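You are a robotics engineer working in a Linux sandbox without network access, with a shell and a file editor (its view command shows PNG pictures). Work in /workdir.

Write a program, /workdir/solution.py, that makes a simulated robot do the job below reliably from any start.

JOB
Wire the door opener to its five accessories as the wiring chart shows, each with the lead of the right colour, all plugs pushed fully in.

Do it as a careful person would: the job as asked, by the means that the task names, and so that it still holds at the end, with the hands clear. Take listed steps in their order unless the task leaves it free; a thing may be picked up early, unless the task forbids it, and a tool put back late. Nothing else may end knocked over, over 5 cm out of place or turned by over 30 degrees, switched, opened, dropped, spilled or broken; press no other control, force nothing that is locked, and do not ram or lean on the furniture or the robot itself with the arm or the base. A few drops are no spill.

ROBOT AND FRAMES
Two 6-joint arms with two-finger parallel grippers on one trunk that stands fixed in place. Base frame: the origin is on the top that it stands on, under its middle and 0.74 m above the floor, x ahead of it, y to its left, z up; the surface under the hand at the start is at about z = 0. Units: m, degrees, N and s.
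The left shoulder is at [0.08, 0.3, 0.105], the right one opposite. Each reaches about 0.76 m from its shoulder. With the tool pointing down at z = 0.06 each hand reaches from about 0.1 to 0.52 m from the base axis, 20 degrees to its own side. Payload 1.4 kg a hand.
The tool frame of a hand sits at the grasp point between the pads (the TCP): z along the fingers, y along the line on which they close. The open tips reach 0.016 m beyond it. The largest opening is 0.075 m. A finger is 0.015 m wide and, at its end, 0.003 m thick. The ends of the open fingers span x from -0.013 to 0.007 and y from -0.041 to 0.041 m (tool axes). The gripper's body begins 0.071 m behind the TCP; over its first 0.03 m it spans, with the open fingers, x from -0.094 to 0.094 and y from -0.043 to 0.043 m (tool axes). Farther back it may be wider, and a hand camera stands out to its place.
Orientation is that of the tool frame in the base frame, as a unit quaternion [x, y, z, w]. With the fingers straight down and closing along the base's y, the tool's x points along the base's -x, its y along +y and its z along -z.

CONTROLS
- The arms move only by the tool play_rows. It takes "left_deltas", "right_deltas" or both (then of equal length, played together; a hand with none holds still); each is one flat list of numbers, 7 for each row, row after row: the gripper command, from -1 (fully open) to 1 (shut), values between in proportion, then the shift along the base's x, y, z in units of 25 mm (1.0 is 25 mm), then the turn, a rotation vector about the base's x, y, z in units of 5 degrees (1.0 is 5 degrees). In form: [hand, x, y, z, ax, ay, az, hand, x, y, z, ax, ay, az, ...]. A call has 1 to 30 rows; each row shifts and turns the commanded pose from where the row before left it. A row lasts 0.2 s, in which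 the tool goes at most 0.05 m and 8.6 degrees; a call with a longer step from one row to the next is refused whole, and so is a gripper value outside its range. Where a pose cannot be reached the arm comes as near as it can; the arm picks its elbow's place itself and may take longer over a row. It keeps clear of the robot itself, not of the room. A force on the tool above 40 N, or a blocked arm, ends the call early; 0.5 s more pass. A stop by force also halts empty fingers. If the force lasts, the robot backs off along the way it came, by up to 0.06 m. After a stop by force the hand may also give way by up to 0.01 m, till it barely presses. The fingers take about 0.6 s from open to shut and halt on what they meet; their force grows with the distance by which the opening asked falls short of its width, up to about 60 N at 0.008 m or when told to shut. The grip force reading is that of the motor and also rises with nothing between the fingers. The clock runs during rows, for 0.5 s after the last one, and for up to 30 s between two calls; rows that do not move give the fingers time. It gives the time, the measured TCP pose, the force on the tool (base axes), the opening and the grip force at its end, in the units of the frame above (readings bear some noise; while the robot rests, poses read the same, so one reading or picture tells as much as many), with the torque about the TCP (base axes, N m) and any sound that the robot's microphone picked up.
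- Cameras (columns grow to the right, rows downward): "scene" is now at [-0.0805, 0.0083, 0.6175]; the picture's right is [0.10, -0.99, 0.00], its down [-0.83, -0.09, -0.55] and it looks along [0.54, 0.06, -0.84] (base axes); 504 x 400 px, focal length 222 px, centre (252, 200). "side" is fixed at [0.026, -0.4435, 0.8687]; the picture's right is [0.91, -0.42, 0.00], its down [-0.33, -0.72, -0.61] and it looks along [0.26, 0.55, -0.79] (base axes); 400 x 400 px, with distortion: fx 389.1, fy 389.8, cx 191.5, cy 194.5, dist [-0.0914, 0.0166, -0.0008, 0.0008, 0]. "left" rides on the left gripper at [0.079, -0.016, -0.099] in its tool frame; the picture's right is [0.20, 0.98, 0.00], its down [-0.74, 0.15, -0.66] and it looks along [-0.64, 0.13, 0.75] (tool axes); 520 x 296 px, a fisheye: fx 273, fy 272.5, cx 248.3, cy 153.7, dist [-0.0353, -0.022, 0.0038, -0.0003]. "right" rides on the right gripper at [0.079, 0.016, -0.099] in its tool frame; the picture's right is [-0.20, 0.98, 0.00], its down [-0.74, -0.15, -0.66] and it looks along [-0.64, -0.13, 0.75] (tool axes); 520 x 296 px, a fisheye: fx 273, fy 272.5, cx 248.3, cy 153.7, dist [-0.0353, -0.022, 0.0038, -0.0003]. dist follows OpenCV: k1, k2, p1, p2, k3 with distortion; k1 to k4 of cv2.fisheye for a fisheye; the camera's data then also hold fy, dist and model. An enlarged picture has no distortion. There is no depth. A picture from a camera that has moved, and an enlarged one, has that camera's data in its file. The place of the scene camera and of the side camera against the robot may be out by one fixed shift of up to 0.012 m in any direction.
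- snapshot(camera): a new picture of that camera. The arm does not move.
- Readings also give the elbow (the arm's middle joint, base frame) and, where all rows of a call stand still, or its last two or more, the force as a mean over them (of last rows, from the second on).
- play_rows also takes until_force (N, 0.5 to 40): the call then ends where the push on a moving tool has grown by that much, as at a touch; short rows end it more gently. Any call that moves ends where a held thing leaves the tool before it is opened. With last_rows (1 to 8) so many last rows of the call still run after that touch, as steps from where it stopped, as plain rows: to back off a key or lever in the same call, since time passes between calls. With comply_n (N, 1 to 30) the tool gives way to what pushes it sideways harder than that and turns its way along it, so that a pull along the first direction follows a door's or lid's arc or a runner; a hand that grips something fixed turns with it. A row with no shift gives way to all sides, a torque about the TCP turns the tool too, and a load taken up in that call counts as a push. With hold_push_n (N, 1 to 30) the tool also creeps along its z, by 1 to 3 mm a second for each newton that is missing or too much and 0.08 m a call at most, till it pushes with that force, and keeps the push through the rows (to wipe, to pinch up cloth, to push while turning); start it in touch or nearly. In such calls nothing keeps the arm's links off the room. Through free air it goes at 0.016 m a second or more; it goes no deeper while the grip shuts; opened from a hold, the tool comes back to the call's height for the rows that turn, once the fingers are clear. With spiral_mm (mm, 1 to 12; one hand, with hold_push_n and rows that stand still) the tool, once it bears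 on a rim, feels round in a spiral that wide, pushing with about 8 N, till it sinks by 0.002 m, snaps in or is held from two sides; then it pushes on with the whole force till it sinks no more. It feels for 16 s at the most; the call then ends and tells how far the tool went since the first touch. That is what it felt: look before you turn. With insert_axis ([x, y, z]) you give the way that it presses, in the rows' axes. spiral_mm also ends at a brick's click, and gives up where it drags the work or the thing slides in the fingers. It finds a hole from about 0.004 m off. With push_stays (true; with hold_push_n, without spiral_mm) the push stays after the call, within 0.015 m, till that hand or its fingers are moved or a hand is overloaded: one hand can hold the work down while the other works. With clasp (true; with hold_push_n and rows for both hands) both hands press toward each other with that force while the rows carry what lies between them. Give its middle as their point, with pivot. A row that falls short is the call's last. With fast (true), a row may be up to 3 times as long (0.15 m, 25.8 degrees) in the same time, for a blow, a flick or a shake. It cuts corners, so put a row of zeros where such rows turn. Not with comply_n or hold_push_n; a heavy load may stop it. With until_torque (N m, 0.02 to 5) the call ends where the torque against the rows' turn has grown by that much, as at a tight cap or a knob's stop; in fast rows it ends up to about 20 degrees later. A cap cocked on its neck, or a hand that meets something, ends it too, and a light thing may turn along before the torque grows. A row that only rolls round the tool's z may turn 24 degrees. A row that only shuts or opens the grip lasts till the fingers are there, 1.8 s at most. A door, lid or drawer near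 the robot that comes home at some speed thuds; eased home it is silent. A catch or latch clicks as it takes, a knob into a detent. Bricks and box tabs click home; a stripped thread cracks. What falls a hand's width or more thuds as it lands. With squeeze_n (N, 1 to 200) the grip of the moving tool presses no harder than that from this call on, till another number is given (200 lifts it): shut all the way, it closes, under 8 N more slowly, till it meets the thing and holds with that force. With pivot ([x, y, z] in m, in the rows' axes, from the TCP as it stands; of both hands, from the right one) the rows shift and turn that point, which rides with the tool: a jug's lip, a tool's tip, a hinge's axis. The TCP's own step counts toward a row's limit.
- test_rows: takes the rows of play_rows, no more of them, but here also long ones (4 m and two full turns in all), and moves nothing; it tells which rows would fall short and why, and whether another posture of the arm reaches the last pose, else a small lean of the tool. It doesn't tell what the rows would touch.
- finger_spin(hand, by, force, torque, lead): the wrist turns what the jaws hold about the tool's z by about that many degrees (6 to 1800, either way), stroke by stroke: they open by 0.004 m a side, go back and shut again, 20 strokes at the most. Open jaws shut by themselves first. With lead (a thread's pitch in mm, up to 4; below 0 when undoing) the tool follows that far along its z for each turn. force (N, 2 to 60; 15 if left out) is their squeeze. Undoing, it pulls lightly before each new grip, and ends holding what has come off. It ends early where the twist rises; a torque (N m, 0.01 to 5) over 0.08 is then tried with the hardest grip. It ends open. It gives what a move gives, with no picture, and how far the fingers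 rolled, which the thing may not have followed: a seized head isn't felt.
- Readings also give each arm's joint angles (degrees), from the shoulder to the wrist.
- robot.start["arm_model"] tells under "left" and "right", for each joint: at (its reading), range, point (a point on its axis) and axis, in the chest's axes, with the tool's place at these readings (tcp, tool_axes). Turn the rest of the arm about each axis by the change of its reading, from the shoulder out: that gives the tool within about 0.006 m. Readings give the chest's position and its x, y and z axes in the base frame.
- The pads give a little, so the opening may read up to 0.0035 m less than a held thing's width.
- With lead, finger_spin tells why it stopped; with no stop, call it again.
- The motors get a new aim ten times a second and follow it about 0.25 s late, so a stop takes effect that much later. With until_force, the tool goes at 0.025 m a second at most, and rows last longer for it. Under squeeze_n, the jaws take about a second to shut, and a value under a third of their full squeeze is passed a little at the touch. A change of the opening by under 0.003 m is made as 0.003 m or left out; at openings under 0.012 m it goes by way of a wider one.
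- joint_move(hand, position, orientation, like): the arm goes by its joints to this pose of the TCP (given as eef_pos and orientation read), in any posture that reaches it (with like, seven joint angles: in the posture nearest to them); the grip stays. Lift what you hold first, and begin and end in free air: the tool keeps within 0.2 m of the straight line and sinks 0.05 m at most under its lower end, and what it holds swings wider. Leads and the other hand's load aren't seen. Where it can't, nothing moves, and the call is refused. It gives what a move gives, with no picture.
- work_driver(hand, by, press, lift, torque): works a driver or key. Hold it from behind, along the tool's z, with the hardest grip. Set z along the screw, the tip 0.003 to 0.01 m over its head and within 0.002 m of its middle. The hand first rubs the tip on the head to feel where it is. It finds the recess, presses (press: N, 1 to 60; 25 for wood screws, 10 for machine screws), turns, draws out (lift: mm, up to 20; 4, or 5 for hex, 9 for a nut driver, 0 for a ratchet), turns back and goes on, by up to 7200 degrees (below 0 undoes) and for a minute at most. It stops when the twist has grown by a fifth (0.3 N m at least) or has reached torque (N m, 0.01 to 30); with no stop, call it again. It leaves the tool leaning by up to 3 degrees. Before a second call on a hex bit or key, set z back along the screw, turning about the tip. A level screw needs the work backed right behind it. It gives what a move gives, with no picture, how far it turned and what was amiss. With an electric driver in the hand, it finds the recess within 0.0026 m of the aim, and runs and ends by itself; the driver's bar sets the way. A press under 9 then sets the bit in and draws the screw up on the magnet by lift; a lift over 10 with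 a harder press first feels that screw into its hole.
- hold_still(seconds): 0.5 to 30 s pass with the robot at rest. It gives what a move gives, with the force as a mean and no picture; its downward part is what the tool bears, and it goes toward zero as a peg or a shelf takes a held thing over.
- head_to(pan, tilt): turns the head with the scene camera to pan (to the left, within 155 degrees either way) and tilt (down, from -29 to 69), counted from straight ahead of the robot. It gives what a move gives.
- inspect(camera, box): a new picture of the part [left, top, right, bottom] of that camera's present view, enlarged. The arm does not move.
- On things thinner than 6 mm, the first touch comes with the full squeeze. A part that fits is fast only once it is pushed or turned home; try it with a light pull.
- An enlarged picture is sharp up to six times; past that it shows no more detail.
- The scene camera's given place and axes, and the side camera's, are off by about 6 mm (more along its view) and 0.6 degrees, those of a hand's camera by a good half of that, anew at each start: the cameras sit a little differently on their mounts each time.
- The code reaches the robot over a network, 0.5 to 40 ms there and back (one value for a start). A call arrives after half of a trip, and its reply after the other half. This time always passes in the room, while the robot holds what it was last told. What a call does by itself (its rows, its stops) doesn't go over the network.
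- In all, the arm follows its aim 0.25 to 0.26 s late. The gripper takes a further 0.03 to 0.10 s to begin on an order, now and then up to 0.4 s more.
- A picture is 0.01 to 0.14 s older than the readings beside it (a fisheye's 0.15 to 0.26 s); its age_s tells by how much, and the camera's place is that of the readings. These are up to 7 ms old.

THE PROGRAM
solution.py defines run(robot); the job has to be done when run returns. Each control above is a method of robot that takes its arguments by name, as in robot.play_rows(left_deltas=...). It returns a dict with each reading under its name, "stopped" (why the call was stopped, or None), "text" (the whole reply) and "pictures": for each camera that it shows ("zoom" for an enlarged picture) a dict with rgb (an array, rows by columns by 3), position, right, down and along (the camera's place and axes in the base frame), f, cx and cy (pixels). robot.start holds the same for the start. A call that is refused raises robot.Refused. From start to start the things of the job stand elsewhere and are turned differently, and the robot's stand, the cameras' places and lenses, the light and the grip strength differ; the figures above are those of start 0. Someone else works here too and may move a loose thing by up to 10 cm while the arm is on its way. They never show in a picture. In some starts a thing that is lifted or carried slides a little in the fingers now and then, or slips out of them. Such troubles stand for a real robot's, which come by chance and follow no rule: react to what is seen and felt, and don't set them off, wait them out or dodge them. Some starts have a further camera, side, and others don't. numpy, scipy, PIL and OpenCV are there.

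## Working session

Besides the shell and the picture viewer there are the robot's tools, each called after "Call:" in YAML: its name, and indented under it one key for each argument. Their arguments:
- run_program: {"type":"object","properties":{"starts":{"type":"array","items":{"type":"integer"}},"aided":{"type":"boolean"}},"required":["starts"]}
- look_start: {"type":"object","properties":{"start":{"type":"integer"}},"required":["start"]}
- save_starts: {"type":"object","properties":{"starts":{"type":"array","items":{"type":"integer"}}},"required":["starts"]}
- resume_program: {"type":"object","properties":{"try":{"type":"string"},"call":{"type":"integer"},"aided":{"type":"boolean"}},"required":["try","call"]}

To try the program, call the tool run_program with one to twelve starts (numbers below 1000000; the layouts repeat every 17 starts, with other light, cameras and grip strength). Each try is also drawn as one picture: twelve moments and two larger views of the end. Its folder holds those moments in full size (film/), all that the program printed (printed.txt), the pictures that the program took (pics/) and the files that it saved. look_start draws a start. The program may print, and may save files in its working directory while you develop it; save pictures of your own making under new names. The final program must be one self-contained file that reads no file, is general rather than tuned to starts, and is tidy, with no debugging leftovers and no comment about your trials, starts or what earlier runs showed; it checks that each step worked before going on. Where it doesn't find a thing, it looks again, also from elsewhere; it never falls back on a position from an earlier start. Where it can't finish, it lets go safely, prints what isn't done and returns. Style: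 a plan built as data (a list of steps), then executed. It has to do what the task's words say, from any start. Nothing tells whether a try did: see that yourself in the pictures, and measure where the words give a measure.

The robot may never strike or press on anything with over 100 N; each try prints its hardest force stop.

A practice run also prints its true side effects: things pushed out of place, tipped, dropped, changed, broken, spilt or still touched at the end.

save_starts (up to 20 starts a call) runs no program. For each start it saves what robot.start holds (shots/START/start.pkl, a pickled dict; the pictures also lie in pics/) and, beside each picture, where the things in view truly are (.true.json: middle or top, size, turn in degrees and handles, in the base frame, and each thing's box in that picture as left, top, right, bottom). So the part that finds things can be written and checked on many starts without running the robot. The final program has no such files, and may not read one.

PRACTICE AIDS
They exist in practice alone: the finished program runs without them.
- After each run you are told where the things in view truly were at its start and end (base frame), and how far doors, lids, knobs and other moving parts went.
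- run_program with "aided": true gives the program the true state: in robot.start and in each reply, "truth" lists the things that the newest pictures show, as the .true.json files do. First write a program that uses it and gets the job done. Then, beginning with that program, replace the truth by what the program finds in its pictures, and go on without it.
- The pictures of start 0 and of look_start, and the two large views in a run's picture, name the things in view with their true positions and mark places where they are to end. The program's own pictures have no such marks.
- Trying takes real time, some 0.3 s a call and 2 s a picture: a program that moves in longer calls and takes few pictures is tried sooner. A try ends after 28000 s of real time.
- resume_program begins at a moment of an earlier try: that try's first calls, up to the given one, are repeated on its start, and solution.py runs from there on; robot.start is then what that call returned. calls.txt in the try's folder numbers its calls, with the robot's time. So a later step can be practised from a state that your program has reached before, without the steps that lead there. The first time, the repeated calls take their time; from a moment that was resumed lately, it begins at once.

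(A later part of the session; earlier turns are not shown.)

```bash
cd /workdir && sed -n 280,690p src/f_job.py
```

```text
    def take_bearings(self, arm, near):
        """Tie an arm's reckoning to the head's at an accessory's socket, which has no look-alike beside it."""
        if not self.sighted[arm]:
            free = [name for name in ACCESSORIES if name not in self.bench.standing and self.can_serve(arm, name)]
            if not free:
                raise Trouble(f"the {arm.side} arm has no socket to take its bearings from")
            self.sight(arm, min(free, key=lambda name: distance(self.bench.sockets[name], near)))

    def sight(self, arm, name):
        """Measure a socket with the empty hand, from nearly the posture in which it will be served."""
        socket, axes = self.bench.sockets[name], self.bench.axes
        if name not in ACCESSORIES:
            self.take_bearings(arm, socket)
        if name in self.sighted[arm]:
            return
        guess = socket + self.offset(arm, socket)
        reach = 0.045 if name in ACCESSORIES else 0.026
        arm.fingers(0.05, 0)
        for stand in ([-0.075, 0, 0.035], [-0.09, 0.015, 0.05], [-0.09, -0.015, 0.03]):
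            self.travel(arm, arm.solve(guess + axes @ stand, axes @ leaning(LEAN)))
            view = arm.look(guess, reach + 0.003)
            rings = find_rings(view, guess, axes, (-reach, reach), (-0.035, 0.035))
            fits = [fit_ring(view, point, axes, (0.005, 0.02, 0.08), 0.002) for _, point in rings[:3]]
            keep(view, "sight " + name)  #DBG
            note("sight", name, *[x for f in fits for x in ((f[0] - guess) * 1000, np.degrees(rotvec(f[1])), f[2])])  #DBG
            fits = [f for f in fits if f[2] > 0.78 and abs((f[0] - guess) @ axes[:, 1]) < reach - 0.008]
            if fits:
                self.sighted[arm][name] = Plug(*max(fits, key=lambda f: f[2])[:2])
                return
        raise Trouble(f"could not make out the socket of {name}")

    # ------------------------------------------------ taking and laying down

    def find(self, arm, colour, guess, reach):
        """The plug that the hand camera sees near this pose."""
        view = arm.look(guess.centre, reach + 0.022)
        likeness, hidden = close_up_likeness(view, colour, arm.tint), covered(view, arm.finger_solids(), 0.001)
        level = rot(UP * yaw_of(guess.axes[:, 0]))
        score, centre, axes = search_plug(view, guess.centre, level, likeness, reach, hidden)
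        fits = [fit_plug(view, centre, axes @ rot([roll, 0, 0]), plug_rate(colour, likeness),
                         [0.005] * 3 + [0.1, 0.07, 0.1], 0.002, hidden) for roll in deg([0, -18, 18])]
        *pose, match = fits[0] if fits[0][2] > 0.75 else max(fits, key=lambda fit: fit[2])
        keep(view, "find " + colour, guess=tuple(guess), tint=arm.tint, solids=arm.finger_solids())  #DBG
        note("find", score, (pose[0] - guess.centre) * 1000, pose[0] * 1000, np.degrees(rotvec(pose[1])), match)  #DBG
        if score < 0.3 or match < 0.5:
            raise Trouble(f"the {colour} plug is not where it was seen")
        return Plug(*pose)

    def track(self, arm, colour, plug):
        view = arm.look(plug.centre, 0.028)
        rate = plug_rate(colour, close_up_likeness(view, colour, arm.tint))
        hidden = covered(view, arm.finger_solids(), 0.001)
        *pose, match = fit_plug(view, *plug, rate, [0.003] * 3 + [0.04] * 3, 0.003, hidden)
        keep(view, "track " + colour, guess=tuple(plug), tint=arm.tint, solids=arm.finger_solids())  #DBG
        note("track", (pose[0] - plug.centre) * 1000, np.degrees(rotvec(pose[1])), match)  #DBG
        return Plug(*pose) if match > 0.65 else self.find(arm, colour, plug, 0.012)

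    def take(self, arm, colour, plug, grasp):
        """Home in on a plug with the hand camera, come at it from behind and grip it."""
        self.take_bearings(arm, plug.centre)
        self.awkward.append((arm, grasp, plug.centre))
        plug = self.reckoned(arm, plug)
        arm.fingers(OPENING, 0)
        self.travel(arm, approach(arm, plug, grasp, HOVER))
        plug = self.find(arm, colour, plug, 0.027)
        behind = approach(arm, plug, grasp, POISED)
        if behind is None:
            raise Trouble(f"the {colour} plug lies out of reach")
        arm.fingers(NARROW if grasp.run_up else OPENING, 0)     # keeps other cables out on the way down
        level = arm.forward(behind)[0][2]
        arm.move(arm.between([arm.raised(behind, level + 0.024)], 0.012))
        arm.move(arm.between([arm.raised(behind, level + 0.008)], 0.007), 0)
        arm.fingers(OPENING, 1)
        arm.move(arm.between([behind], 0.007), 1)
        for attempt in range(7):
            plug = self.track(arm, colour, plug)
            error = (tool_pose(plug, grasp)[0] - arm.position) @ plug.axes
            note("   error", error * 1000)  #DBG
            miss = np.abs(error / [0.0015, 0.003, 0.0015]).max()
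            if miss < 1 + 0.2 * over(attempt - 2) or attempt == 6:
                break
            if abs(error[0]) > 0.008 or error[2] < -0.006:      # not there yet: line up first, and stay off the table
                error = error * [abs(error[1]) < 0.004, 1, 1] + [0, 0, 0.003 if abs(error[1]) < 0.004 else POISED]
            arm.shift(plug.axes @ error, tries=1)
        if miss > 3:
            raise Trouble(f"something keeps the hand from the {colour} plug")
        self.held = Held(arm, colour, plug)
        arm.fingers(0.0, 5)
        note("grip", arm.gap * 1000, self.held.centre * 1000, np.degrees(rotvec(leaning(LEAN) @ self.held.axes)), "err", error * 1000)  #DBG
        if not 0.0128 < arm.gap < 0.0155:
            raise Trouble(f"the grip on the {colour} plug is not clean")
        self.awkward.pop()

    def lift(self):
        """Draw the held plug from under whatever lies over its pin, and raise it well clear of the devices."""
        held, bench = self.held, self.bench
        centre, axes = held.pose()
        seen = centre - self.offset(held.arm, centre)
        others = [lead for lead in bench.leads if lead.colour != held.colour]
        pinned = bench.gap_to(others, seen + np.outer([0.012, 0.022], axes[:, 0])).min() < 0.012
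        for draw in (0.035, 0.02, 0.0) if pinned else (0.004, 0.0):
            drawn = centre + UP * 0.003 - heading(yaw_of(axes[:, 0])) * draw
            away = bench.axes[:, 0] * over(bench.local(seen + drawn - centre)[0] + 0.065)
            poses = [Plug(drawn, axes), Plug(drawn - away + UP * 0.024, axes)]
            if held.way(poses):
                break
        held.haul(poses)

    def carry(self, goal):
        """Carry the held plug, over any cable that hangs in its way, to this pose (as its arm reckons)."""
        held, bench = self.held, self.bench
        start = held.pose()
        offset = self.offset(held.arm, start.centre)
        track = np.linspace(start.centre, goal.centre, 30) - offset
        crosses = bench.gap_to(bench.tethered(held.colour), track).min() < 0.05
        for height in np.linspace(HIGH_CARRY, LOW_CARRY, 3) if crosses else [LOW_CARRY]:
            level = UP * max(height + offset[2], goal.centre[2])
            poses = [Plug(pose.centre * [1, 1, 0] + level, pose.axes) for pose in (start, goal)] + [goal]
            if held.way(poses):
                break
        held.haul(poses)

    def let_go(self, arm):
        arm.fingers(RELEASE)
        self.held = None
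        back = heading(yaw_of(arm.axes[:, 0])) * 0.02 - self.bench.axes[:, 0] * 0.005
        clear = arm.shifted(arm.q, back + UP * 0.015)
        cramped = self.room(arm, clear) < min(self.room(arm, arm.q), 0.003)
        if cramped or arm.margin(clear) < 0 or not arm.admits([clear]):
            clear = arm.q
        arm.move(arm.between([clear, arm.raised(clear, arm.position[2] + 0.035)], 0.015), 0)

    def lay_down(self, place):
        """Carry the held plug to this place on the table and let it go."""
        arm, table = self.held.arm, self.held.source.centre[2]
        centre, axes = self.reckoned(arm, place)
        self.carry(Plug(centre * [1, 1, 0] + UP * (min(table, centre[2]) + 0.003), axes))
        self.let_go(arm)

    def draw_by_cable(self, arm, spot, grasp, way, height):
        """Pinch a cable where it lies on the table and draw it along this way, at this height."""
        self.take_bearings(arm, spot.centre)
        self.awkward.append((arm, grasp, spot.centre))
        spot = self.reckoned(arm, Plug(spot.centre * [1, 1, 0], spot.axes))
        arm.fingers(OPENING, 0)
        self.travel(arm, approach(arm, spot, grasp, HOVER))
        arm.move(arm.between([approach(arm, spot, grasp, POISED)], 0.012))
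        for _ in range(4):      # down, until the table holds the fingertips up
            before = arm.position[2]
            arm.play([arm.aim + arm.shifted(arm.q, UP * -0.007) - arm.q], 2)
            note("   down", arm.position * 1000)  #DBG
            if before - arm.position[2] < 0.003:
                break
        arm.fingers(0.0, 5)
        note("cable grip", arm.gap * 1000, (tool_pose(spot, grasp)[0] - arm.position) * 1000)  #DBG
        if not 0.0005 < arm.gap < 0.004:
            raise Trouble("the fingers did not close on the cable alone")
        steps = (UP * height, UP * height + way, UP * 0.008 + way)
        arm.tow(arm.line([(arm.position + step, arm.axes) for step in steps], step=0.012))
        self.let_go(arm)
        self.awkward.pop()

    def put_back(self):
        """Lay a plug that is still in the hand back on the table; one that sticks in a socket stays."""
        held, bench = self.held, self.bench
        held.arm.relax()
        held.feel()
        centre, axes = held.pose()
        offset = self.offset(held.arm, centre)
        table = min(held.source.centre[2], HALF_WIDTH + offset[2] + 0.006)
        if centre[2] < table + 0.012:
            return
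        away = bench.axes[:, 0] * over(bench.local(centre - offset)[0] + 0.06)
        held.haul([Plug(centre - away, axes)], 0.008)
        if held.source.centre[2] < table + 0.01:
            with contextlib.suppress(Trouble):
                return self.carry(held.source)
        held.arm.relax()
        held.feel()
        centre, axes = held.pose()
        held.haul([Plug(centre * [1, 1, 0] + UP * table, axes)])

    def withdraw(self):
        """Lay down whatever is still held, and get the hands out of the way, as far as that can be done."""
        moves = [self.put_back] if self.held else []
        moves += [functools.partial(self.let_go, arm) for arm in self.arms if arm.grip == SHUT]
        if self.bench.sockets:
            moves += [functools.partial(self.park, arm) for arm in self.arms for _ in range(2)]
        for move in moves:
            with contextlib.suppress(Trouble):
                move()

    # ------------------------------------------------ plugging in

    def bring_before(self, name):
        """Carry the held plug to where the socket's ring shows between the fingers."""
        held, arm = self.held, self.held.arm
        socket, axes = self.sighted[arm][name]
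        tilt = np.clip(axes[2, 0] - held.source.axes[2, 0], deg(-2.5), deg(4.5))
        axes = axes @ rot([0, 0.6 * tilt, 0])       # the plug lay level, which tells the tilt better than a ring
        self.sighted[arm][name] = Plug(socket, axes)
        final = arm.solve(*held.tool_for(Plug(socket - axes[:, 0] * TIP, axes)))
        if final is None:
            raise Trouble(f"cannot bring the plug square to {name}")
        position, tool, _ = arm.forward(arm.shifted(final, axes @ arm.peek, held.tip))
        self.carry(Plug(position + tool @ held.centre, tool @ held.axes))

    def enter(self, name):
        """Steer the held plug's pin into the socket's hole, by sight and by touch."""
        held, arm = self.held, self.held.arm
        socket, axes = self.sighted[arm][name]
        inward = axes[:, 0]

        def tip():
            return arm.position + arm.axes @ held.tip

        def go(place, tries=1):
            arm.shift(socket + axes @ place - tip(), held.tip, tries=tries)

        def deeper(point, depth):
            sight_line = point - arm.position - arm.axes @ arm.camera_at
            return point + sight_line * depth / (sight_line @ inward)

        def look(search, depth_spread):
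            view = arm.look([socket, held.pose().centre - inward * HALF_LENGTH], 0.015)
            keep(view, "aim " + name, tint=arm.tint)  #DBG
            held.check(view)
            hidden = held.hides(view)
            rings = find_rings(view, socket, axes, (-0.02, 0.02), (-0.02, 0.02), hidden) if search else []
            guess = rings[0][1] if rings else socket
            centre, _, match = fit_ring(view, guess, axes, (0.003, depth_spread, 0.004), 0.0025, hidden)
            note("   ring", len(rings), (centre - socket) @ axes * 1000, match, "tip", (tip() - centre) @ axes * 1000, truth(held.colour))  #DBG
            return centre if match > (0.4 if search else 0.12) else None

        for aside in ((0, 0, 0), (-0.008, 0, -0.006), (-0.008, 0.007, -0.003), (-0.008, -0.007, -0.003)):
            if distance(tip(), socket + axes @ (arm.peek + aside)) > 0.006:
                go(arm.peek + aside)
            found = look(True, 0.003)
            if found is not None:
                break
        else:
            raise Trouble(f"lost sight of the socket of {name}")
        socket = deeper(found, 0.7 * (socket - found) @ inward)     # a half hidden ring tells its distance badly
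        for nudge in NUDGES:
            aim = np.r_[0.0, nudge] * 0.001
            for stand_off in (0.013, 0.006):
                go(aim - [stand_off, 0, 0])
                found = look(False, 0.0005)
                socket = socket if found is None else found
                if np.linalg.norm(rotvec(axes.T @ held.pose().axes)) > deg(9):
                    raise Trouble(f"the {held.colour} plug has turned in the fingers")
            go(aim - [0.001, 0, 0], 2)
            go(aim + [0.005, 0, 0])
            note("   touch", (tip() - socket) @ axes * 1000, np.degrees(rotvec(axes.T @ held.pose().axes)), truth(held.colour))  #DBG
            rest = arm.q.copy()
            for force in GENTLE:
                arm.push(rest, inward * force, held.tip)
            arm.relax()
            touch = tip()
            note("   pressed", (touch - socket) @ axes * 1000, truth(held.colour))  #DBG
            if arm.snapped or arm.holds_fast():
                return
            arm.shift(-inward * 0.01, held.tip, tries=1)
            if (touch - tip()) @ inward < 0.003:    # it will not come back, so it is in the hole after all
                note("   will not come back")  #DBG
                return
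            # The pin met the face beside the hole, and that tells how far away the face really is.
            note("   MISS", ((touch - socket) @ inward - 0.002) * 1000)  #DBG
            socket = deeper(socket, np.clip((touch - socket) @ inward - 0.002, -0.006, 0.006))
        raise Trouble(f"the pin did not find the hole of {name}")

    def press(self, name, pushes):
        """Push the held plug into its socket, rocking it in case it is wedged, until it is heard to snap home."""
        held, arm = self.held, self.held.arm
        axes = self.sighted[arm][self.landmark(arm, self.bench.sockets[name])].axes
        if (held.pose().axes.T @ axes)[0, 0] < np.cos(deg(15)):
            raise Trouble(f"the {held.colour} plug hangs askew in {name}")
        tip = arm.position + arm.axes @ held.tip + self.bench.axes[:, 0] * 0.003
        for force, pitch, yaw in itertools.chain(itertools.takewhile(lambda _: not arm.snapped, pushes), [HOME]):
            tool = axes @ rot(deg([0, pitch, yaw])) @ held.axes.T
            rest = arm.inverse(tip - tool @ held.tip, tool, arm.q)
            if rest is not None:
                arm.push(rest, axes[:, 0] * force, held.tip)
                note("   push", force, np.array(arm.reply.get(arm.side + "_mean force", arm.force)), pitch, yaw, truth(held.colour))  #DBG
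        arm.relax()
        return arm.snapped


# ---------------------------------------------------------------- the job

SLACK = 0.22                            # how far apart a lead's ends may be before the loose one is dragged
ARCH_MARGIN = 0.03                      # room for the fingers beside a hanging cable
SPRING = deg(40)                        # how far its cable may turn a plug outward once it is let go
PLACES = np.array(list(itertools.product(np.arange(0.15, 0.37, 0.0125), np.arange(-0.5, 0.501, 0.0125), [HALF_WIDTH])))
DRAWS = [heading(yaw) * length for yaw in deg(np.arange(0, 360, 20)) for length in (0.04, 0.06, 0.085, 0.11, 0.14)]
MOVES, ATTEMPTS, ROUNDS = 8, 4, 4

Step = collections.namedtuple("Step", "title action arguments", defaults=[()])
End = collections.namedtuple("End", "lead plug socket side mate mate_socket")   # side: 1 for the left end, else -1


def trailed(centre, paths):
    """The ways that a plug goes when a point of its cable is drawn along these paths."""
    leash, trails = distance(centre, paths[:, 0]), []
    for point in paths.transpose(1, 0, 2):
        centre = point + unit(centre - point) * np.minimum(leash, distance(centre, point))[:, None]
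        trails.append(centre)
    return np.stack(trails, 1)


class Job:
    """Decides which plug goes where, and in what order, so that no cable traps or drags another's plug."""

    def __init__(self, robot):
        self.bench = Bench(robot)
        self.hands = Hands(robot, self.bench)
        self.seated = set()         # sockets in which a plug has snapped home
        self.loosened = set()       # sockets whose plug has been seen to stand proud after that
        self.lead = None            # the lead whose turn it is
        self.later = []             # the leads that come after it, in their order
        self.up_to_date = False     # whether the head has looked since the hands last worked
        self.laid = collections.defaultdict(list)   # socket: where its plug has been laid down so far
        self.fumbled = collections.Counter()        # socket: how often its plug could not be handled
        self.pressed = collections.Counter()        # socket: how often its plug has been pressed in vain

    def survey(self):
        self.bench.search(self.bench.read_chart, "a readable wiring chart")
        self.bench.search(self.bench.find_sockets, "all the sockets")
        note(self.bench.chart, *[x for n, p in self.bench.sockets.items() for x in (n, p * 1000)])  #DBG

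    def look_over(self, leads):
        """Bring the picture of the table up to date; look from elsewhere if one of these leads doesn't show."""
        def attempt():
            if not self.up_to_date:
                self.bench.scan()
                self.seated -= self.bench.empty
            self.up_to_date = all(self.bench.accounted(lead) for lead in leads)
            return self.up_to_date

        self.hands.withdraw()
        with contextlib.suppress(Trouble):
            self.bench.search(attempt, "every plug")

    def done(self, lead):
        return len(self.seated & set(lead.sockets))

    def loose_ends(self, lead):
        """The lead's plugs on the table, each with its socket: the left plug goes to the left one."""
        bench = self.bench
        plugs = bench.loose[lead.colour]
        sockets = [name for name in lead.sockets if name not in bench.standing | self.seated]
        if len(plugs) == 1:
            sockets.sort(key=lambda name: distance(bench.sockets[name], plugs[0].centre))
        ends = []
        for index, (plug, name) in enumerate(zip(plugs, sockets)):
            left = name == lead.sockets[0]
            other = lead.sockets[int(left)]
            mate = plugs[1 - index].centre if len(plugs) == len(sockets) == 2 else bench.seat(other)
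            ends.append(End(lead, plug, name, 1 if left else -1, mate, other))
        return ends

    # ------------------------------------------------ keeping the plugs free

    def hanging(self):
        return [lead for lead in self.bench.leads if self.done(lead) == 2]

    def held_down(self, lead):
        """Whether a loose lead lies over this one, and would be dragged along with it."""
        return any(other not in self.hanging() for other in self.bench.above[lead])

    def choose_lead(self):
        """Order the leads from the top of the heap down, and so that few plugs have to be moved out of the way."""
        bench = self.bench
        self.look_over([])

        def cost(first, later):
            buried = sum(bench.under_arch([first], end.plug.centre, ARCH_MARGIN) for end in self.loose_ends(later))
            crowded = sum(bench.gap_to([later], end.plug.centre) < 0.013 for end in self.loose_ends(first))
            fenced = sum(bench.under_arch([first], bench.seat(name), 0) for name in later.sockets)
            nested = all(bench.under_arch([later], bench.seat(name), 0) for name in first.sockets)
            return 5 * (later in bench.above[first]) + 2 * nested + buried + 0.4 * crowded + 0.3 * fenced

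        costs = {pair: cost(*pair) for pair in itertools.permutations(self.later, 2)}
        self.lead, *self.later = min(itertools.permutations(self.later),
                                     key=lambda order: sum(costs[pair] for pair in itertools.combinations(order, 2)))
        note("order", *[lead.colour for lead in [self.lead] + self.later])  #DBG

    def before(self, lead):
        """The other leads that will hang from their sockets by the time this one is plugged in."""
        order = [self.lead] + self.later
        return [other for other in self.bench.leads if other not in order[order.index(lead):]]

    def strain(self, end, points, other):
        """How ill a plug at these points goes with its lead's other end being at `other`: dragged, or crossed."""
        return over(distance(points, other) - SLACK) + over(0.04 - end.side * (points - other)[..., 1])

    def overhead(self, lead):
        """The hanging leads, other than those that this one is seen to lie on."""
        above = self.bench.above
        return [other for other in self.hanging() if lead not in above[other] or other in above[lead]]

    def covered(self, end):
        """Whether another cable is in the way of gripping this plug, or of bringing it to its socket."""
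        bench, lead, (centre, axes) = self.bench, end.lead, end.plug
        trapping, margin = self.overhead(lead), 0.012
        if end.mate_socket in bench.standing:   # its own cable then arches over the others, and needs less room
            trapping, margin = [other for other in trapping if bench.apart(lead, other)], 0.0
        body = centre + np.outer([-0.014, -0.008, -0.002], axes[:, 0])
        return (bench.under_arch(trapping, centre, margin) or bench.gap_to(bench.others(lead), body).min() < 0.002
                or bench.gap_to(bench.tethered(lead.colour), body).min() < 0.013)
```

View /workdir/v/a.png

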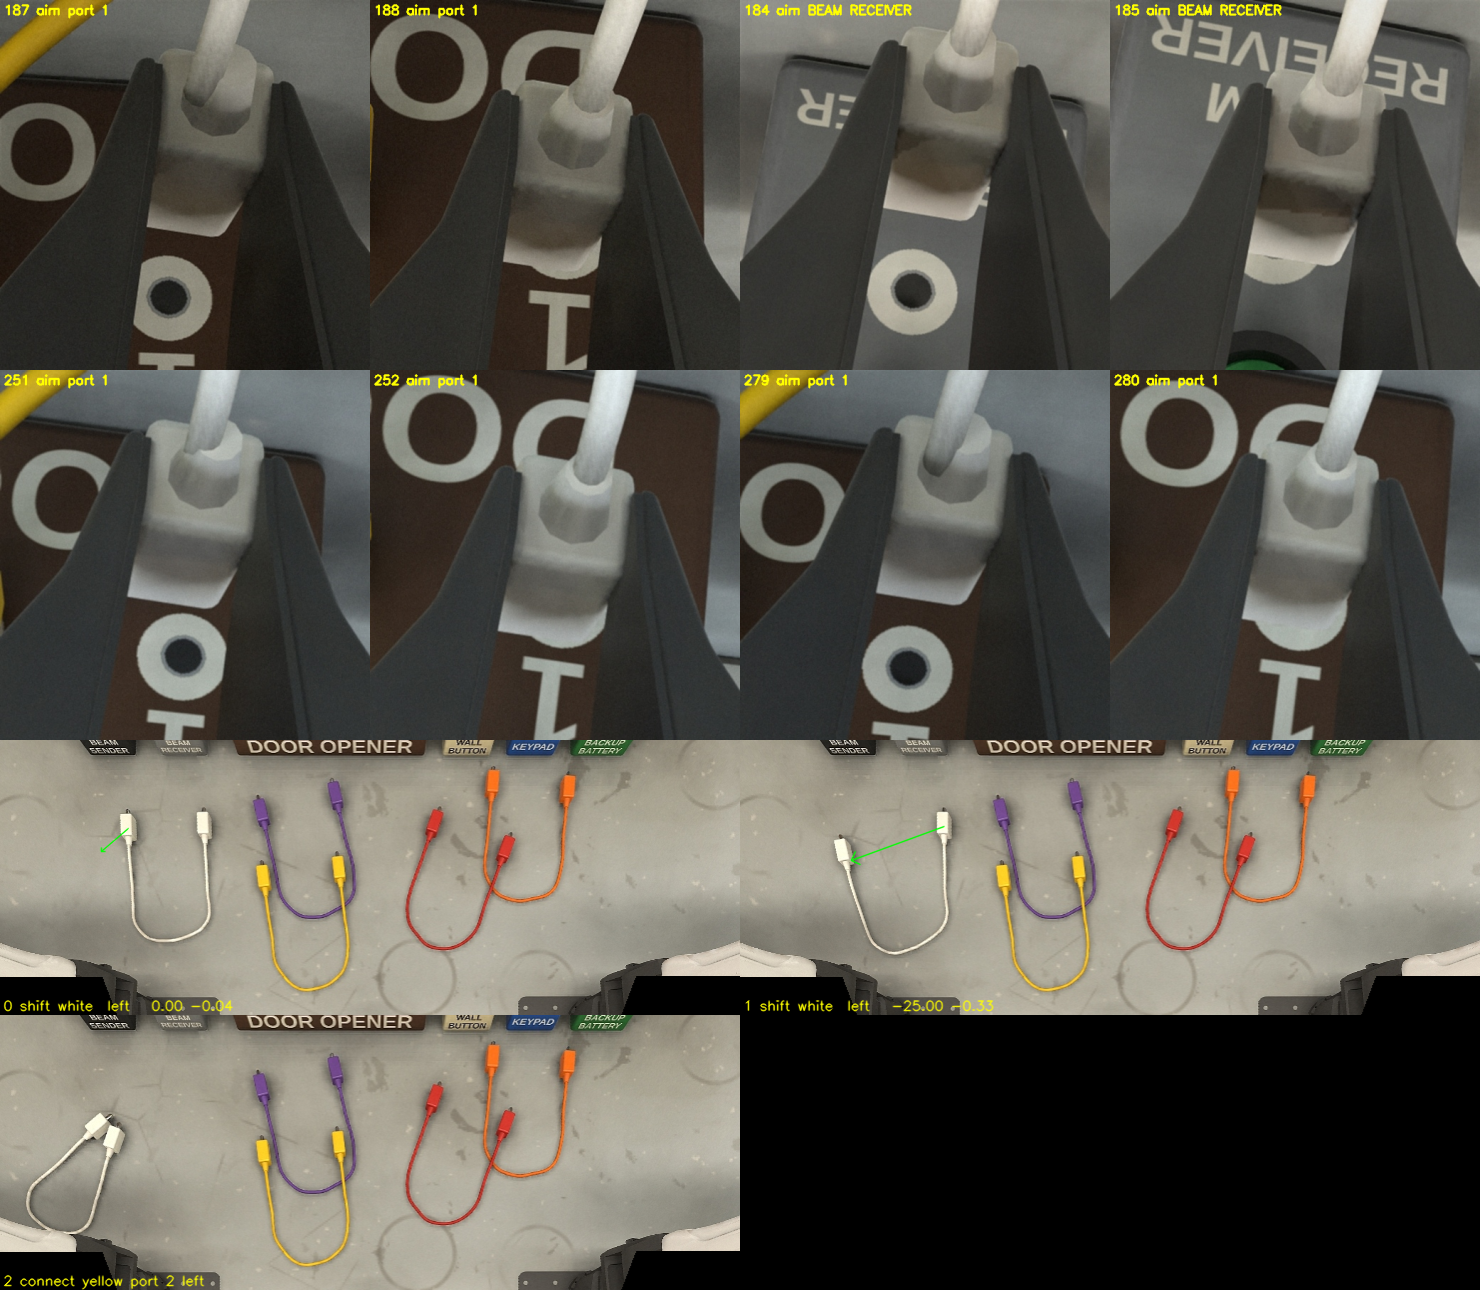

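```bash
cd /workdir && ls | head -100; cat src/z_dev.py; ls runs 2>/dev/null | tail -20
```

```text
__pycache__
an1.py
an10.py
an2.py
an3.py
an4.py
an5.py
an6.py
an7.py
an8.py
an9.py
dev.py
e1.py
e10.py
e11.py
e12.py
e13.py
e14.py
e15.py
e16.py
e17.py
e18.py
e19.py
e2.py
e20.py
e21.py
e3.py
e4.py
e5.py
e6.py
e7.py
e8.py
e9.py
ed.py
kin.py
lagd.py
lg.py
lib0.py
maps.py
mk.sh
mont.py
nv.py
ov.py
p1.py
p2.py
p3.py
p4.py
p5.py
pics
plug0.py
runs
sc.py
shots
show.py
solution.py
src
src_v1
src_v2
src_v3
src_v4
src_v5
src_v6
start0
sv.py
t1.py
t10.py
t11.py
t12.py
t13.py
t14.py
t15.py
t16.py
t17.py
t2.py
t3.py
t4.py
t5.py
t6.py
t7.py
t8.py
t9.py
tx.py
v
vis0.py

import pickle, time
NOTES = []
VIEWS = []
def note(*a):
    NOTES.append(' '.join(np.array2string(x, precision=1, suppress_small=True, floatmode='fixed') if isinstance(x, np.ndarray) else ('%.2f' % x if isinstance(x, (float, np.floating)) else str(x)) for x in a))
def keep(view, tag='', **extra):
    note('  [view %d] %s' % (len(VIEWS), tag))
    VIEWS.append(dict(tag=tag, jpg=cv2.imencode('.jpg', np.uint8(view.image[:, :, ::-1]), [cv2.IMWRITE_JPEG_QUALITY, 97])[1], state={k: v for k, v in view.__dict__.items() if k != 'image'}, extra=extra))
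def truth(colour):
    T=[t for t in REC.last.get('truth',[]) if t['name']==colour+' plug' and t['centre'][2]>0.03]
    return ' '.join('%d,%d,%d/%d/%d'%(*np.round(np.array(t['centre'])*1000),t['yaw']+90,t['tilt']-90) for t in T)
class Recorder:
    def __init__(self, robot):
        self.last = robot.start; self.time = 0.0
        self.robot, self.calls, self.start, self.Refused = robot, [], robot.start, robot.Refused
    def __getattr__(self, name):
        def call(**k):
            r = getattr(self.robot, name)(**k)
            if name == 'test_rows':
                if 'would fall short' in r['text']: note('   refused', r['text'][r['text'].index('would fall short'):][:110])
                return r
            self.calls.append((name, k, {a: b for a, b in r.items() if a != 'pictures'}))
            self.last = r; self.time = r.get('time', self.time)
            if 'sound' in r.get('text', '') or 'heard' in r.get('text', ''):
                note('   SOUND', [l for l in r['text'].split('\n') if 'sound' in l or 'heard' in l])
            return r
        return call
_run = run
def run(robot):
    rec = Recorder(robot)
    global REC
    REC = rec
    try:
        _run(rec)
    except Exception:
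        import traceback
        note(traceback.format_exc()); print(traceback.format_exc()[-600:])
    finally:
        open('notes.txt', 'w').write('\n'.join(NOTES) + '\n')
        pickle.dump((robot.start, rec.calls, VIEWS), open('log.pkl', 'wb'))
029_start39
029_start45
029_start47
029_start51
029_start65
029_start66
030_start56
030_start62
030_start68
030_start79
030_start82
030_start83
031_start34
031_start35
031_start36
031_start41
031_start43
031_start44
031_start46
031_start50
```

```bash
cd /workdir && cat src/c_vision.py
```

```text
# ---------------------------------------------------------------- plugs in pictures

HUES = {"red": 2.0, "orange": 22.0, "yellow": 46.0, "purple": 266.0}
PALEST = {"red": 0.13, "orange": 0.24, "yellow": 0.3, "purple": 0.1}     # saturation in a highlight
SHEEN = 0.00017                                                # of a plug's rim, lost in the table's reflection
HALF_LENGTH, HALF_WIDTH, ROUNDING = 0.0143, 0.0075, 0.0011     # the plug's body
PIN, BOOT = 0.010, 0.0115                                      # lengths before and behind it
BOOT_RADII = (0.0044, 0.0028)
TIP = HALF_LENGTH + PIN
CORNERS = np.array([[x, y, z] for x in (-1, 1) for y in (-1, 1) for z in (-1, 1)]) * (
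    np.array([HALF_LENGTH, HALF_WIDTH, HALF_WIDTH]) - ROUNDING)


def ramp(x, low, high):
    return np.clip((x - low) / (high - low), 0, 1)


def hsv(image, tint):
    """Hue, saturation and value of a picture, with the light's tint taken out."""
    return cv2.split(cv2.cvtColor(np.float32(image / tint), cv2.COLOR_RGB2HSV))


def hue_distance(hue, colour):
    return np.abs((hue - HUES[colour] + 180) % 360 - 180)


def hue_likeness(planes, colour):
    """How much pixels, given as hue, saturation and value, look like a coloured lead."""
    off, saturation = hue_distance(planes[0], colour), planes[1]
    if colour == "purple":
        return np.float32(ramp(off, 28, 18) * ramp(saturation, 0.2, 0.38))
    return np.float32(ramp(off, 12, 8) * ramp(saturation, 0.42, 0.62))


def colour_map(view, colour, tint, scale):
    """How much each pixel looks like a lead of this colour; scale is in pixels a metre."""
    planes = hsv(cv2.GaussianBlur(view.image, (0, 0), 0.7), tint)
    if colour != "white":
        return hue_likeness(planes, colour)
    _, saturation, value = planes
    shrink = max(1.0, scale / 400)
    small = cv2.resize(value, None, fx=1 / shrink, fy=1 / shrink, interpolation=cv2.INTER_AREA)
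    width = int(0.035 * scale / shrink) | 1
    ground = cv2.medianBlur(np.uint8(np.clip(small, 0, 255)), 2 * width + 1)
    ground = cv2.resize(np.float32(ground), value.shape[::-1]) + 1
    return np.float32(ramp(value / ground, 1.06, 1.24) * ramp(saturation, 0.3, 0.2))


def plug_outline(view, centre, axes, count):
    """Points on the plug's outline as this camera sees it, in the plug's frame, with outward normals."""
    eye = axes.T @ (view.position - centre)
    hull = cv2.convexHull(np.float32(view.project(centre + CORNERS @ axes.T)), returnPoints=False).ravel()
    points, normals = [], []
    for a, b in zip(CORNERS[hull], CORNERS[np.roll(hull, -1)]):
        normal = unit(np.cross(a - eye, b - eye))
        normal *= np.sign(normal @ a)
        steps = int(count * np.linalg.norm(b - a) / 0.012) + 1
        for t in (np.arange(steps) + 0.5) / steps:
            points.append(a + (b - a) * t + normal * (ROUNDING - SHEEN))
            normals.append(normal)
    return np.array(points), np.array(normals)


def edge_offsets(view, points, normals, reach, rate):
    """Search across a predicted edge. rate(inner, outer) scores the colours either side of a place.

    Gives the pixels, the image normals, the offsets along them and the edges' strengths."""
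    uv = view.project(points)
    across = unit(view.project(points + normals * 1e-4) - uv)
    along = across[:, ::-1] * [1, -1]
    steps = np.arange(-reach - 4, reach + 4.1, 0.5)
    lines = uv[:, None] + across[:, None] * steps[:, None]
    profile = sum(sample(view.image, lines + along[:, None] * k) for k in (-1.5, 0, 1.5)) / 3
    slope = np.linalg.norm(profile[:, 11:-5] - profile[:, 5:-11], axis=-1)
    steps = steps[8:-8]
    score = slope * rate(profile[:, :-16], profile[:, 16:], lines[:, :-16], lines[:, 16:])
    best = np.argmax(score * np.exp(-0.5 * (steps / (reach + 1)) ** 2), axis=1)
    rows = np.arange(len(uv))
    near = np.exp(-0.5 * ((steps - steps[best][:, None]) / 2.0) ** 2)
    weight = near * np.maximum(slope - 0.5 * slope[rows, best][:, None], 1e-6)
    offsets = (weight * steps).sum(1) / weight.sum(1)
    return uv, across, offsets, score[rows, best] * view.inside(uv, 4)


def robust_step(view, points, motions, across, offsets, weight, width, prior, drift):
    """The mix of these motions that best brings an outline onto its edges, and what is left over."""
    jacobian = ((view.project(points + motions * 1e-5) - view.project(points)) / 1e-5 * across).sum(-1).T
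    residual, sigma = offsets, max(width / 5, 0.7)
    for slack in (3, 3, 1, 1, 1, 1):
        w = weight / (1 + (residual / (sigma * slack)) ** 2) ** 2 / sigma ** 2
        step = np.linalg.solve(jacobian.T @ (jacobian * w[:, None]) + prior, jacobian.T @ (offsets * w) - prior @ drift)
        residual = offsets - jacobian @ step
    return step, residual


def fit_plug(view, centre, axes, rate, spread, reach, hidden=None):
    """Refine a plug's pose on its outline. spread: prior shifts and turns along its own axes.

    Gives the centre, the axes and the share of the outline that was matched."""
    scale, prior, drift = view.pixels_per_m(centre), np.diag(np.array(spread) ** -2.0), np.zeros(6)
    for width in np.geomspace(max(reach * scale, 4), 4, 7):
        local, normals = plug_outline(view, centre, axes, 7)
        points = centre + local @ axes.T
        uv, across, offsets, strength = edge_offsets(view, points, normals @ axes.T, round(width), rate)
        seen = np.ones(len(uv), bool) if hidden is None else ~hidden(points)
        weight = ramp(strength, 4, 16) * seen
        motions = np.concatenate([np.broadcast_to(axes.T[:, None], (3,) + points.shape),
                                  np.cross(axes.T[:, None], points - centre)])
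        step, residual = robust_step(view, points, motions, across, offsets, weight, width, prior, drift)
        centre, axes, drift = centre + axes @ step[:3], axes @ rot(step[3:]), drift + step
    matched = (np.abs(residual) < max(1.5, 0.0003 * scale)) & (weight > 0.3)
    view.marks = getattr(view, "marks", []) + [(uv + across * offsets[:, None], matched, seen)]  #DBG
    return centre, axes, matched.sum() / max(seen.sum(), 1)


def close_up_likeness(view, colour, tint):
    """A colour map for the hand camera, to which a plug may be shaded or pale with highlights."""
    hue, saturation, value = hsv(cv2.GaussianBlur(view.image, (0, 0), 0.7), tint)
    if colour == "white":
        return np.float32(ramp(saturation, 0.45, 0.3) * ramp(value, 40, 60))
    widest = 28 if colour == "purple" else 12 + 14 * ramp(saturation, 0.6, 0.3)
    vivid = ramp(saturation - PALEST[colour], 0, 0.13)
    return np.float32(ramp(hue_distance(hue, colour), widest, 0.66 * widest) * vivid)


def plug_rate(colour, likeness):
    """Scores an edge by whether the plug's colour ends at it, or gives way to a much duller one."""
    def rate(inner, outer, inner_at, outer_at):
        duller = ramp(np.ptp(inner, axis=-1) / (np.ptp(outer, axis=-1) + 1), 1.8, 2.6)
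        ends = 1.0 if colour == "white" else np.maximum(1.02 - sample(likeness, outer_at), duller)
        return sample(likeness, inner_at) * ends
    return rate


def plug_parts(centre, axes):
    """The plug's body, boot and pin as convex solids."""
    turn = np.linspace(0, 2 * np.pi, 8, endpoint=False)
    circle = np.c_[np.zeros(8), np.cos(turn), np.sin(turn)]
    forward = np.array([1.0, 0, 0])
    parts = [CORNERS * 1.08,
             np.r_[circle * BOOT_RADII[0] - forward * HALF_LENGTH,
                   circle * BOOT_RADII[1] - forward * (HALF_LENGTH + BOOT)],
             np.r_[circle * 0.0027 + forward * HALF_LENGTH, circle * 0.0027 + forward * (TIP + 0.003)]]
    return [centre + part @ axes.T for part in parts]


def plug_score(view, likeness, centre, axes, shifts):
    """Best match of a plug of this pose with a colour map over small pixel shifts: (score, shift)."""
    scale = view.pixels_per_m(centre)
    shrink = max(1.0, scale / 1100)
    half = int(0.036 * scale / shrink)
    origin = view.project(centre)
    masks = []
    for part in plug_parts(centre, axes):
        polygon = cv2.convexHull(np.float32(view.project(part)))[:, 0]
        mask = np.zeros((2 * half + 1,) * 2, np.uint8)
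        cv2.fillConvexPoly(mask, np.int32(((polygon - origin) / shrink + half) * 16), 1, shift=4)
        masks.append(mask > 0)
    body, boot, pin = masks[0], masks[1] & ~masks[0], masks[2] & ~masks[0]
    grow = cv2.getStructuringElement(cv2.MORPH_ELLIPSE, (int(0.007 * scale / shrink) | 1,) * 2)
    rim = (cv2.dilate(np.uint8(body | boot), grow) > 0) & ~(body | boot)
    template = np.float32((body + 1.5 * boot - 1.0 * pin) / (body.sum() + 1.5 * boot.sum()) - 0.7 * rim / rim.sum())
    slack = int(shifts * scale / shrink) + 1
    grid = np.stack(np.meshgrid(*[np.arange(-half - slack, half + slack + 1)] * 2), -1)
    at = origin + grid * shrink
    scores = cv2.matchTemplate(sample(likeness, at) * view.inside(at), template, cv2.TM_CCORR)
    _, best, _, place = cv2.minMaxLoc(scores)
    return best, (np.array(place) - slack) * shrink


def find_plugs(view, likeness, scale, accept):
    """Plugs lying on the table: (score, centre, axes), best first. accept(point) limits the search."""
    level = UP * HALF_WIDTH
    depth = cv2.distanceTransform(np.uint8(likeness > 0.45), cv2.DIST_L2, 5)
    depth = cv2.GaussianBlur(depth, (0, 0), 0.0015 * scale)
    found = []
    for _ in range(10):
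        _, thickness, _, place = cv2.minMaxLoc(depth)
        if thickness < 0.003 * scale:
            break
        cv2.circle(depth, place, int(0.014 * scale), 0, -1)
        if view.rays(place)[2] > -0.15:
            continue
        point = view.hit(np.array(place), level)
        if not accept(point) or any(np.linalg.norm(point - f[1]) < 0.014 for f in found):
            continue
        tried = [(plug_score(view, likeness, point, rot(UP * yaw), 0.009), yaw)
                 for yaw in deg(np.arange(-180, 180, 12))]
        (score, shift), yaw = max(tried, key=lambda t: t[0][0])
        point = view.hit(view.project(point) + shift, level)
        if score > 0.45 and accept(point):
            found.append((score, point, rot(UP * yaw)))
    found.sort(key=lambda f: -f[0])
    return [f for i, f in enumerate(found) if all(np.linalg.norm(f[1] - g[1]) > 0.014 for g in found[:i])]


def search_plug(view, centre, axes, likeness, reach, hidden):
    """The plug-shaped outline of the right colour that lies near this pose: (score, centre, axes)."""
    blurred = cv2.GaussianBlur(np.log(view.image + 20), (0, 0), 0.0006 * view.pixels_per_m(centre))
    slopes = np.dstack(np.gradient(blurred, axis=(1, 0))) * 0.001 * view.pixels_per_m(centre)
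    inside = np.array([[x, y, HALF_WIDTH] for x in (-0.01, 0, 0.01) for y in (-0.004, 0.004)])
    steps = np.arange(-reach, reach + 1e-6, 0.0015)
    places = centre + np.array(list(itertools.product(steps, steps, (-0.005, 0, 0.005))))
    best = (0.0, centre, axes)
    for turn in deg(np.arange(-24, 25, 6)):
        turned = rot(UP * turn) @ axes
        local, normals = (part @ turned.T for part in plug_outline(view, centre, turned, 2))
        across = unit(view.project(centre + local + normals * 1e-4) - view.project(centre + local))
        slope = sample(slopes, view.project(places[:, None] + local))
        normal = np.linalg.norm(slope[..., :3] * across[:, :1] + slope[..., 3:] * across[:, 1:], axis=-1)
        edges = ramp(normal, 0.01, 0.09) * (normal / (np.linalg.norm(slope, axis=-1) + 1e-6)) ** 4
        seen = ~hidden(places[:, None] + local)
        coloured = sample(likeness, view.project(places[:, None] + inside @ turned.T)).mean(1)
        scores = (edges * seen).mean(1) / np.maximum(seen.mean(1), 0.85) * ramp(coloured, 0, 0.7)
        if scores.max() > best[0]:
            best = (scores.max(), places[scores.argmax()], turned)
    return best


# ---------------------------------------------------------------- sockets and fingers in pictures

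RING_RADIUS, HOLE_RADIUS = 0.00807, 0.0033


def find_rings(view, origin, axes, across, up, hidden=None, pixel=0.0007):
    """Socket rings on the plane through origin (axes: into it, leftward, up): (score, point), best first."""
    flat, points = flatten(view, origin, axes, across, up, pixel)
    flat, uv = flat.mean(2), view.project(points)
    shown = np.float32(view.inside(uv) if hidden is None else view.inside(uv) & ~hidden(points))
    best = np.zeros_like(flat)
    for scale in (0.86, 1.0, 1.16):
        half = int(RING_RADIUS * scale / pixel)
        radius = np.hypot(*np.mgrid[-half:half + 1, -half:half + 1]) * pixel / scale
        disc = np.float32(radius < 0.007) / (radius < 0.007).sum()
        pattern = np.float32(ramp(radius, 0.0028, 0.0044))
        share = cv2.filter2D(shown, -1, disc)
        f, ff, p, pp, fp = (cv2.filter2D(shown * image, -1, disc * kernel) / (share + 1e-6) for image, kernel in
                            ((flat, 1), (flat ** 2, 1), (1, pattern), (1, pattern ** 2), (flat, pattern)))
        match = (fp - f * p) / ((np.sqrt(np.abs(ff - f * f)) + 2) * (np.sqrt(np.abs(pp - p * p)) + 0.002))
        best = np.maximum(best, match * (share > 0.45))
    peaks = (best > 0.78) & (best == cv2.dilate(best, np.ones((15, 15))))
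    return sorted(zip(best[peaks], points[peaks]), key=lambda f: -f[0])


def fit_ring(view, centre, axes, spread, reach, hidden=None):
    """Refine a socket on its ring's rim. spread: prior shift across and along the line of sight, and tilt.

    Gives the centre, the axes and the share of the rim that was matched."""
    turn = np.linspace(0, 2 * np.pi, 72, endpoint=False)
    circle = np.c_[np.zeros(72), np.cos(turn), np.sin(turn)]
    sight = unit(centre - view.position)
    prior = np.eye(5) / spread[2] ** 2
    prior[:3, :3] = (np.eye(3) - np.outer(sight, sight)) / spread[0] ** 2 + np.outer(sight, sight) / spread[1] ** 2
    scale, drift = view.pixels_per_m(centre), np.zeros(5)

    def rate(inner, outer, *_):
        return ramp(inner.min(-1) / (outer.min(-1) + 1), 1.0, 1.15)

    for width in np.geomspace(max(reach * scale, 4), 4, 5):
        normals = circle @ axes.T
        points = centre + normals * RING_RADIUS
        uv, across, offsets, strength = edge_offsets(view, points, normals, round(width), rate)
        seen = np.ones(len(uv), bool) if hidden is None else ~hidden(points)
        weight = ramp(strength, 3, 12) * seen
        motions = np.concatenate([np.broadcast_to(np.eye(3)[:, None], (3,) + points.shape),
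                                  np.cross(axes.T[1:, None], points - centre)])
        step, residual = robust_step(view, points, motions, across, offsets, weight, width, prior, drift)
        centre, axes, drift = centre + step[:3], axes @ rot([0, *step[3:]]), drift + step
    matched = (np.abs(residual) < max(1.5, 0.0003 * scale)) & (weight > 0.1)
    view.marks = getattr(view, "marks", []) + [(uv + across * offsets[:, None], matched, seen)]  #DBG
    return centre, axes, matched.mean()


def find_fingertips(view, expected, direction):
    """The point midway between the two fingertips, which stand dark against the table, or None."""
    value = cv2.GaussianBlur(view.image.max(2), (0, 0), 1.0)
    dark = value < (np.percentile(value, 10) + np.percentile(value, 60)) / 2
    _, labels = cv2.connectedComponents(cv2.morphologyEx(np.uint8(dark), cv2.MORPH_OPEN, np.ones((3, 3))))
    pixels, rays = np.argwhere(labels)[:, ::-1], []
    for tip in expected:
        root = pixels[np.argmin(np.linalg.norm(pixels - view.project(tip - 0.03 * direction), axis=1))]
        finger = np.argwhere(labels == labels[root[1], root[0]])[:, ::-1]
        along = finger @ unit(view.project(tip) - view.project(tip - 0.01 * direction))
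        rays.append(view.rays(finger[along > along.max() - 0.0006 * view.pixels_per_m(tip)].mean(0)))
    ends = np.linalg.lstsq(np.c_[-rays[0], rays[1]], expected[1] - expected[0], rcond=None)[0][:, None] * rays
    middle = view.position + ends.mean(0)
    skew = np.linalg.norm(ends[1] - ends[0] - expected[1] + expected[0])
    return middle if skew < 0.0012 and np.linalg.norm(middle - expected.mean(0)) < 0.016 else None
```

```bash
cd /workdir && for r in 031_start41 031_start50 030_start68; do echo == $r; grep -B12 "turned in the fingers" runs/$r/notes.txt | cut -c1-170; done; sed -n 1,122p src/a_geom.py
```

```text
== 031_start41
   haul [272.8 113.0  96.1] [ 1.1 -0.9 -0.3] 14.00
   haul [310.1  97.7  96.7] [-0.5 -0.8 -0.8] 14.00
   haul [344.9  82.2  95.5] [ 0.4 -0.4  0.5] 14.00
   haul [344.2  83.5  60.0] [ 1.1 -1.7  0.9] 14.00
  [view 187] aim port 1
   held [-8.0  0.3 18.0] [-0.1 -0.7  0.0] 0.86
   ring 1 [3.2 1.1 1.4] 0.75 tip [-30.0  -3.8  -4.9] 
   shift left [-4.2  4.2 -4.1]
  [view 188] aim port 1
   slid? 0.52 0.79
   held [-14.8  -0.2  23.0] [-0.0  9.8  0.2] 0.79
   ring 0 [-1.1  2.5 -2.1] 0.17 tip [ 0.5 -7.4  0.8] 
TROUBLE 688 the white plug has turned in the fingers
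== 031_start50
   haul [343.9 225.4  88.9] [-0.5 -0.3  0.9] 13.90
   haul [347.4 200.7  90.7] [-0.4  0.4 -0.9] 13.90
   haul [344.6 189.6  70.1] [ 4.1 -0.5  2.7] 13.90
   haul [348.4 191.5  55.5] [ 0.3 -2.4  0.3] 13.90
  [view 184] aim BEAM RECEIVER
   held [-8.5  0.4 19.3] [ 0.3 -2.3  0.4] 0.95
   ring 1 [3.9 1.6 0.3] 0.83 tip [-31.1  -3.2  -5.8] 
   shift left [-3.4 -1.1 -1.9]
  [view 185] aim BEAM RECEIVER
   slid? 0.36 0.96
   held [-6.2  0.3 18.7] [0.0 8.1 0.3] 0.96
   ring 0 [-0.8  0.7 -2.0] 0.25 tip [-11.5   0.3  -1.2] 
TROUBLE 680 the white plug has turned in the fingers
== 030_start68
   haul [295.7 129.3  92.0] [ 1.4 -2.0  1.2] 14.20
   haul [330.5 137.1  93.4] [ 0.3  0.0 -0.1] 14.20
   haul [347.3 142.1  76.0] [ 0.4 -0.1  0.1] 14.20
   haul [347.7 142.0  58.2] [0.0 0.0 0.8] 14.20
  [view 251] aim port 1
   held [-8.3  0.0 19.2] [ 0.1  0.1 -0.2] 0.92
   ring 1 [ 3.3  1.2 -0.3] 0.79 tip [-28.8  -6.3  -3.2] 
   shift left [-4.3  2.5 -4.4]
  [view 252] aim port 1
   slid? 0.55 0.96
   held [-1.6 -0.8 12.7] [-0.1 12.7  0.1] 0.96
   ring 0 [-0.7  2.6 -1.4] 0.24 tip [-17.5  -5.6   2.6] 
TROUBLE 939 the white plug has turned in the fingers
--
   haul [303.5 130.8  90.4] [ 2.1 -1.4  2.2] 13.90
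   haul [326.2 135.9  92.5] [ 0.7 -0.2  0.2] 13.90
   haul [347.8 141.2  92.1] [0.4 0.8 0.7] 13.90
   haul [346.8 144.5  57.1] [ 1.4 -2.5  1.3] 13.90
  [view 279] aim port 1
   held [-7.9 -0.1 18.6] [ 0.1 -0.0 -0.2] 0.83
   ring 1 [4.9 0.5 1.1] 0.81 tip [-32.1  -2.9  -5.5] 
   shift left [-0.6  1.8 -1.5]
  [view 280] aim port 1
   slid? 0.58 0.89
   held [-15.1   0.1  27.4] [ 0.1 18.0 -0.1] 0.89
   ring 0 [-0.0  0.4  0.0] 0.04 tip [ -2.7  -2.1 -10.0] 
TROUBLE 1048 the white plug has turned in the fingers
import collections
import contextlib
import functools
import itertools

import cv2
import numpy as np
from scipy.optimize import linear_sum_assignment
from scipy.spatial.transform import Rotation

UP = np.array([0.0, 0.0, 1.0])
deg = np.radians


# ---------------------------------------------------------------- geometry

def rot(vector):
    return cv2.Rodrigues(np.asarray(vector, float))[0]


def rotvec(matrix):
    return Rotation.from_matrix(matrix).as_rotvec()


def unit(v):
    return v / np.linalg.norm(v, axis=-1, keepdims=True)


def distance(a, b):
    return np.linalg.norm(a - b, axis=-1)


def over(x):
    return np.maximum(x, 0)


def heading(yaw):
    return np.array([np.cos(yaw), np.sin(yaw), 0.0])


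def yaw_of(v):
    return np.arctan2(v[1], v[0])


def wrap(angle):
    return (angle + np.pi) % (2 * np.pi) - np.pi


def leaning(lean):
    """Tool axes with the fingers pointing down and, by `lean`, along +x."""
    return rot([0, -lean, 0]) @ np.diag([-1.0, 1.0, -1.0])


def sample(image, uv):
    """Bilinear samples of an image at the pixels uv (any shape, last axis 2)."""
    flat = np.float32(uv).reshape(-1, np.atleast_2d(uv).shape[-2], 2)
    values = cv2.remap(image, flat, None, cv2.INTER_LINEAR, borderMode=cv2.BORDER_REPLICATE)
    return values.reshape(uv.shape[:-1] + image.shape[2:])


class View:
    """A picture with its camera, placed at (position, axes) if these are given."""

    def __init__(self, picture, position=None, axes=None):
        self.image = picture["rgb"].astype(np.float32)
        self.size = np.array(self.image.shape[1::-1])
        given = np.array([picture["right"], picture["down"], picture["along"]]).T
        self.position = np.array(picture["position"] if position is None else position, float)
        self.axes = Rotation.from_matrix(given).as_matrix() if axes is None else axes
        self.focal = np.array([picture["f"], picture.get("fy", picture["f"])])
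        self.centre = np.array([picture["cx"], picture["cy"]]) - 0.5
        self.fisheye = np.array(picture["dist"]) if picture.get("model") == "fisheye" else None

    def _bend(self, angle):
        return np.polyval(np.r_[self.fisheye[::-1], 1.0], angle * angle)

    def project(self, points):
        v = (np.asarray(points) - self.position) @ self.axes
        if self.fisheye is None:
            return v[..., :2] / np.maximum(v[..., 2:], 1e-4) * self.focal + self.centre
        r = np.linalg.norm(v[..., :2], axis=-1, keepdims=True) + 1e-12
        angle = np.minimum(np.arctan2(r, v[..., 2:]), 1.5)
        return v[..., :2] / r * angle * self._bend(angle) * self.focal + self.centre

    def rays(self, uv):
        m = (np.asarray(uv, float) - self.centre) / self.focal
        if self.fisheye is None:
            return unit(np.concatenate([m, np.ones_like(m[..., :1])], -1)) @ self.axes.T
        r = np.linalg.norm(m, axis=-1, keepdims=True) + 1e-12
        angle = r
        for _ in range(12):
            angle = r / self._bend(angle)
        return np.concatenate([m / r * np.sin(angle), np.cos(angle)], -1) @ self.axes.T

    def hit(self, uv, point, normal=UP):
        """Where the rays through these pixels meet a plane."""
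        rays = self.rays(uv)
        return self.position + rays * (((point - self.position) @ normal) / (rays @ normal))[..., None]

    def inside(self, uv, margin=0):
        return np.all((uv >= margin) & (uv <= self.size - 1 - margin), axis=-1)

    def pixels_per_m(self, point):
        return self.focal[0] / np.linalg.norm(point - self.position)


def covered(view, solids, margin=0.0005):
    """A test for which points fall, in this view, on the picture of these convex solids."""
    mask = np.zeros(view.image.shape[:2], np.uint8)
    for solid in solids:
        cv2.fillConvexPoly(mask, np.int32(cv2.convexHull(np.float32(view.project(solid)))), 1)
    width = int(2 * margin * view.pixels_per_m(solids[0][0])) | 1
    mask = cv2.dilate(mask, np.ones((width, width)))
    return lambda points: sample(mask, view.project(points)) > 0


def flatten(view, origin, axes, across, up, pixel):
    """A square-on picture of the plane through origin (axes: into it, leftward, up), as read from the front."""
    u, v = np.meshgrid(np.arange(across[1], across[0], -pixel), np.arange(up[1], up[0], -pixel))
    points = origin + u[..., None] * axes[:, 1] + v[..., None] * axes[:, 2]
    image = cv2.GaussianBlur(view.image, (0, 0), max(0.3, 0.4 * pixel * view.pixels_per_m(origin)))
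    return sample(image, view.project(points)), points
```

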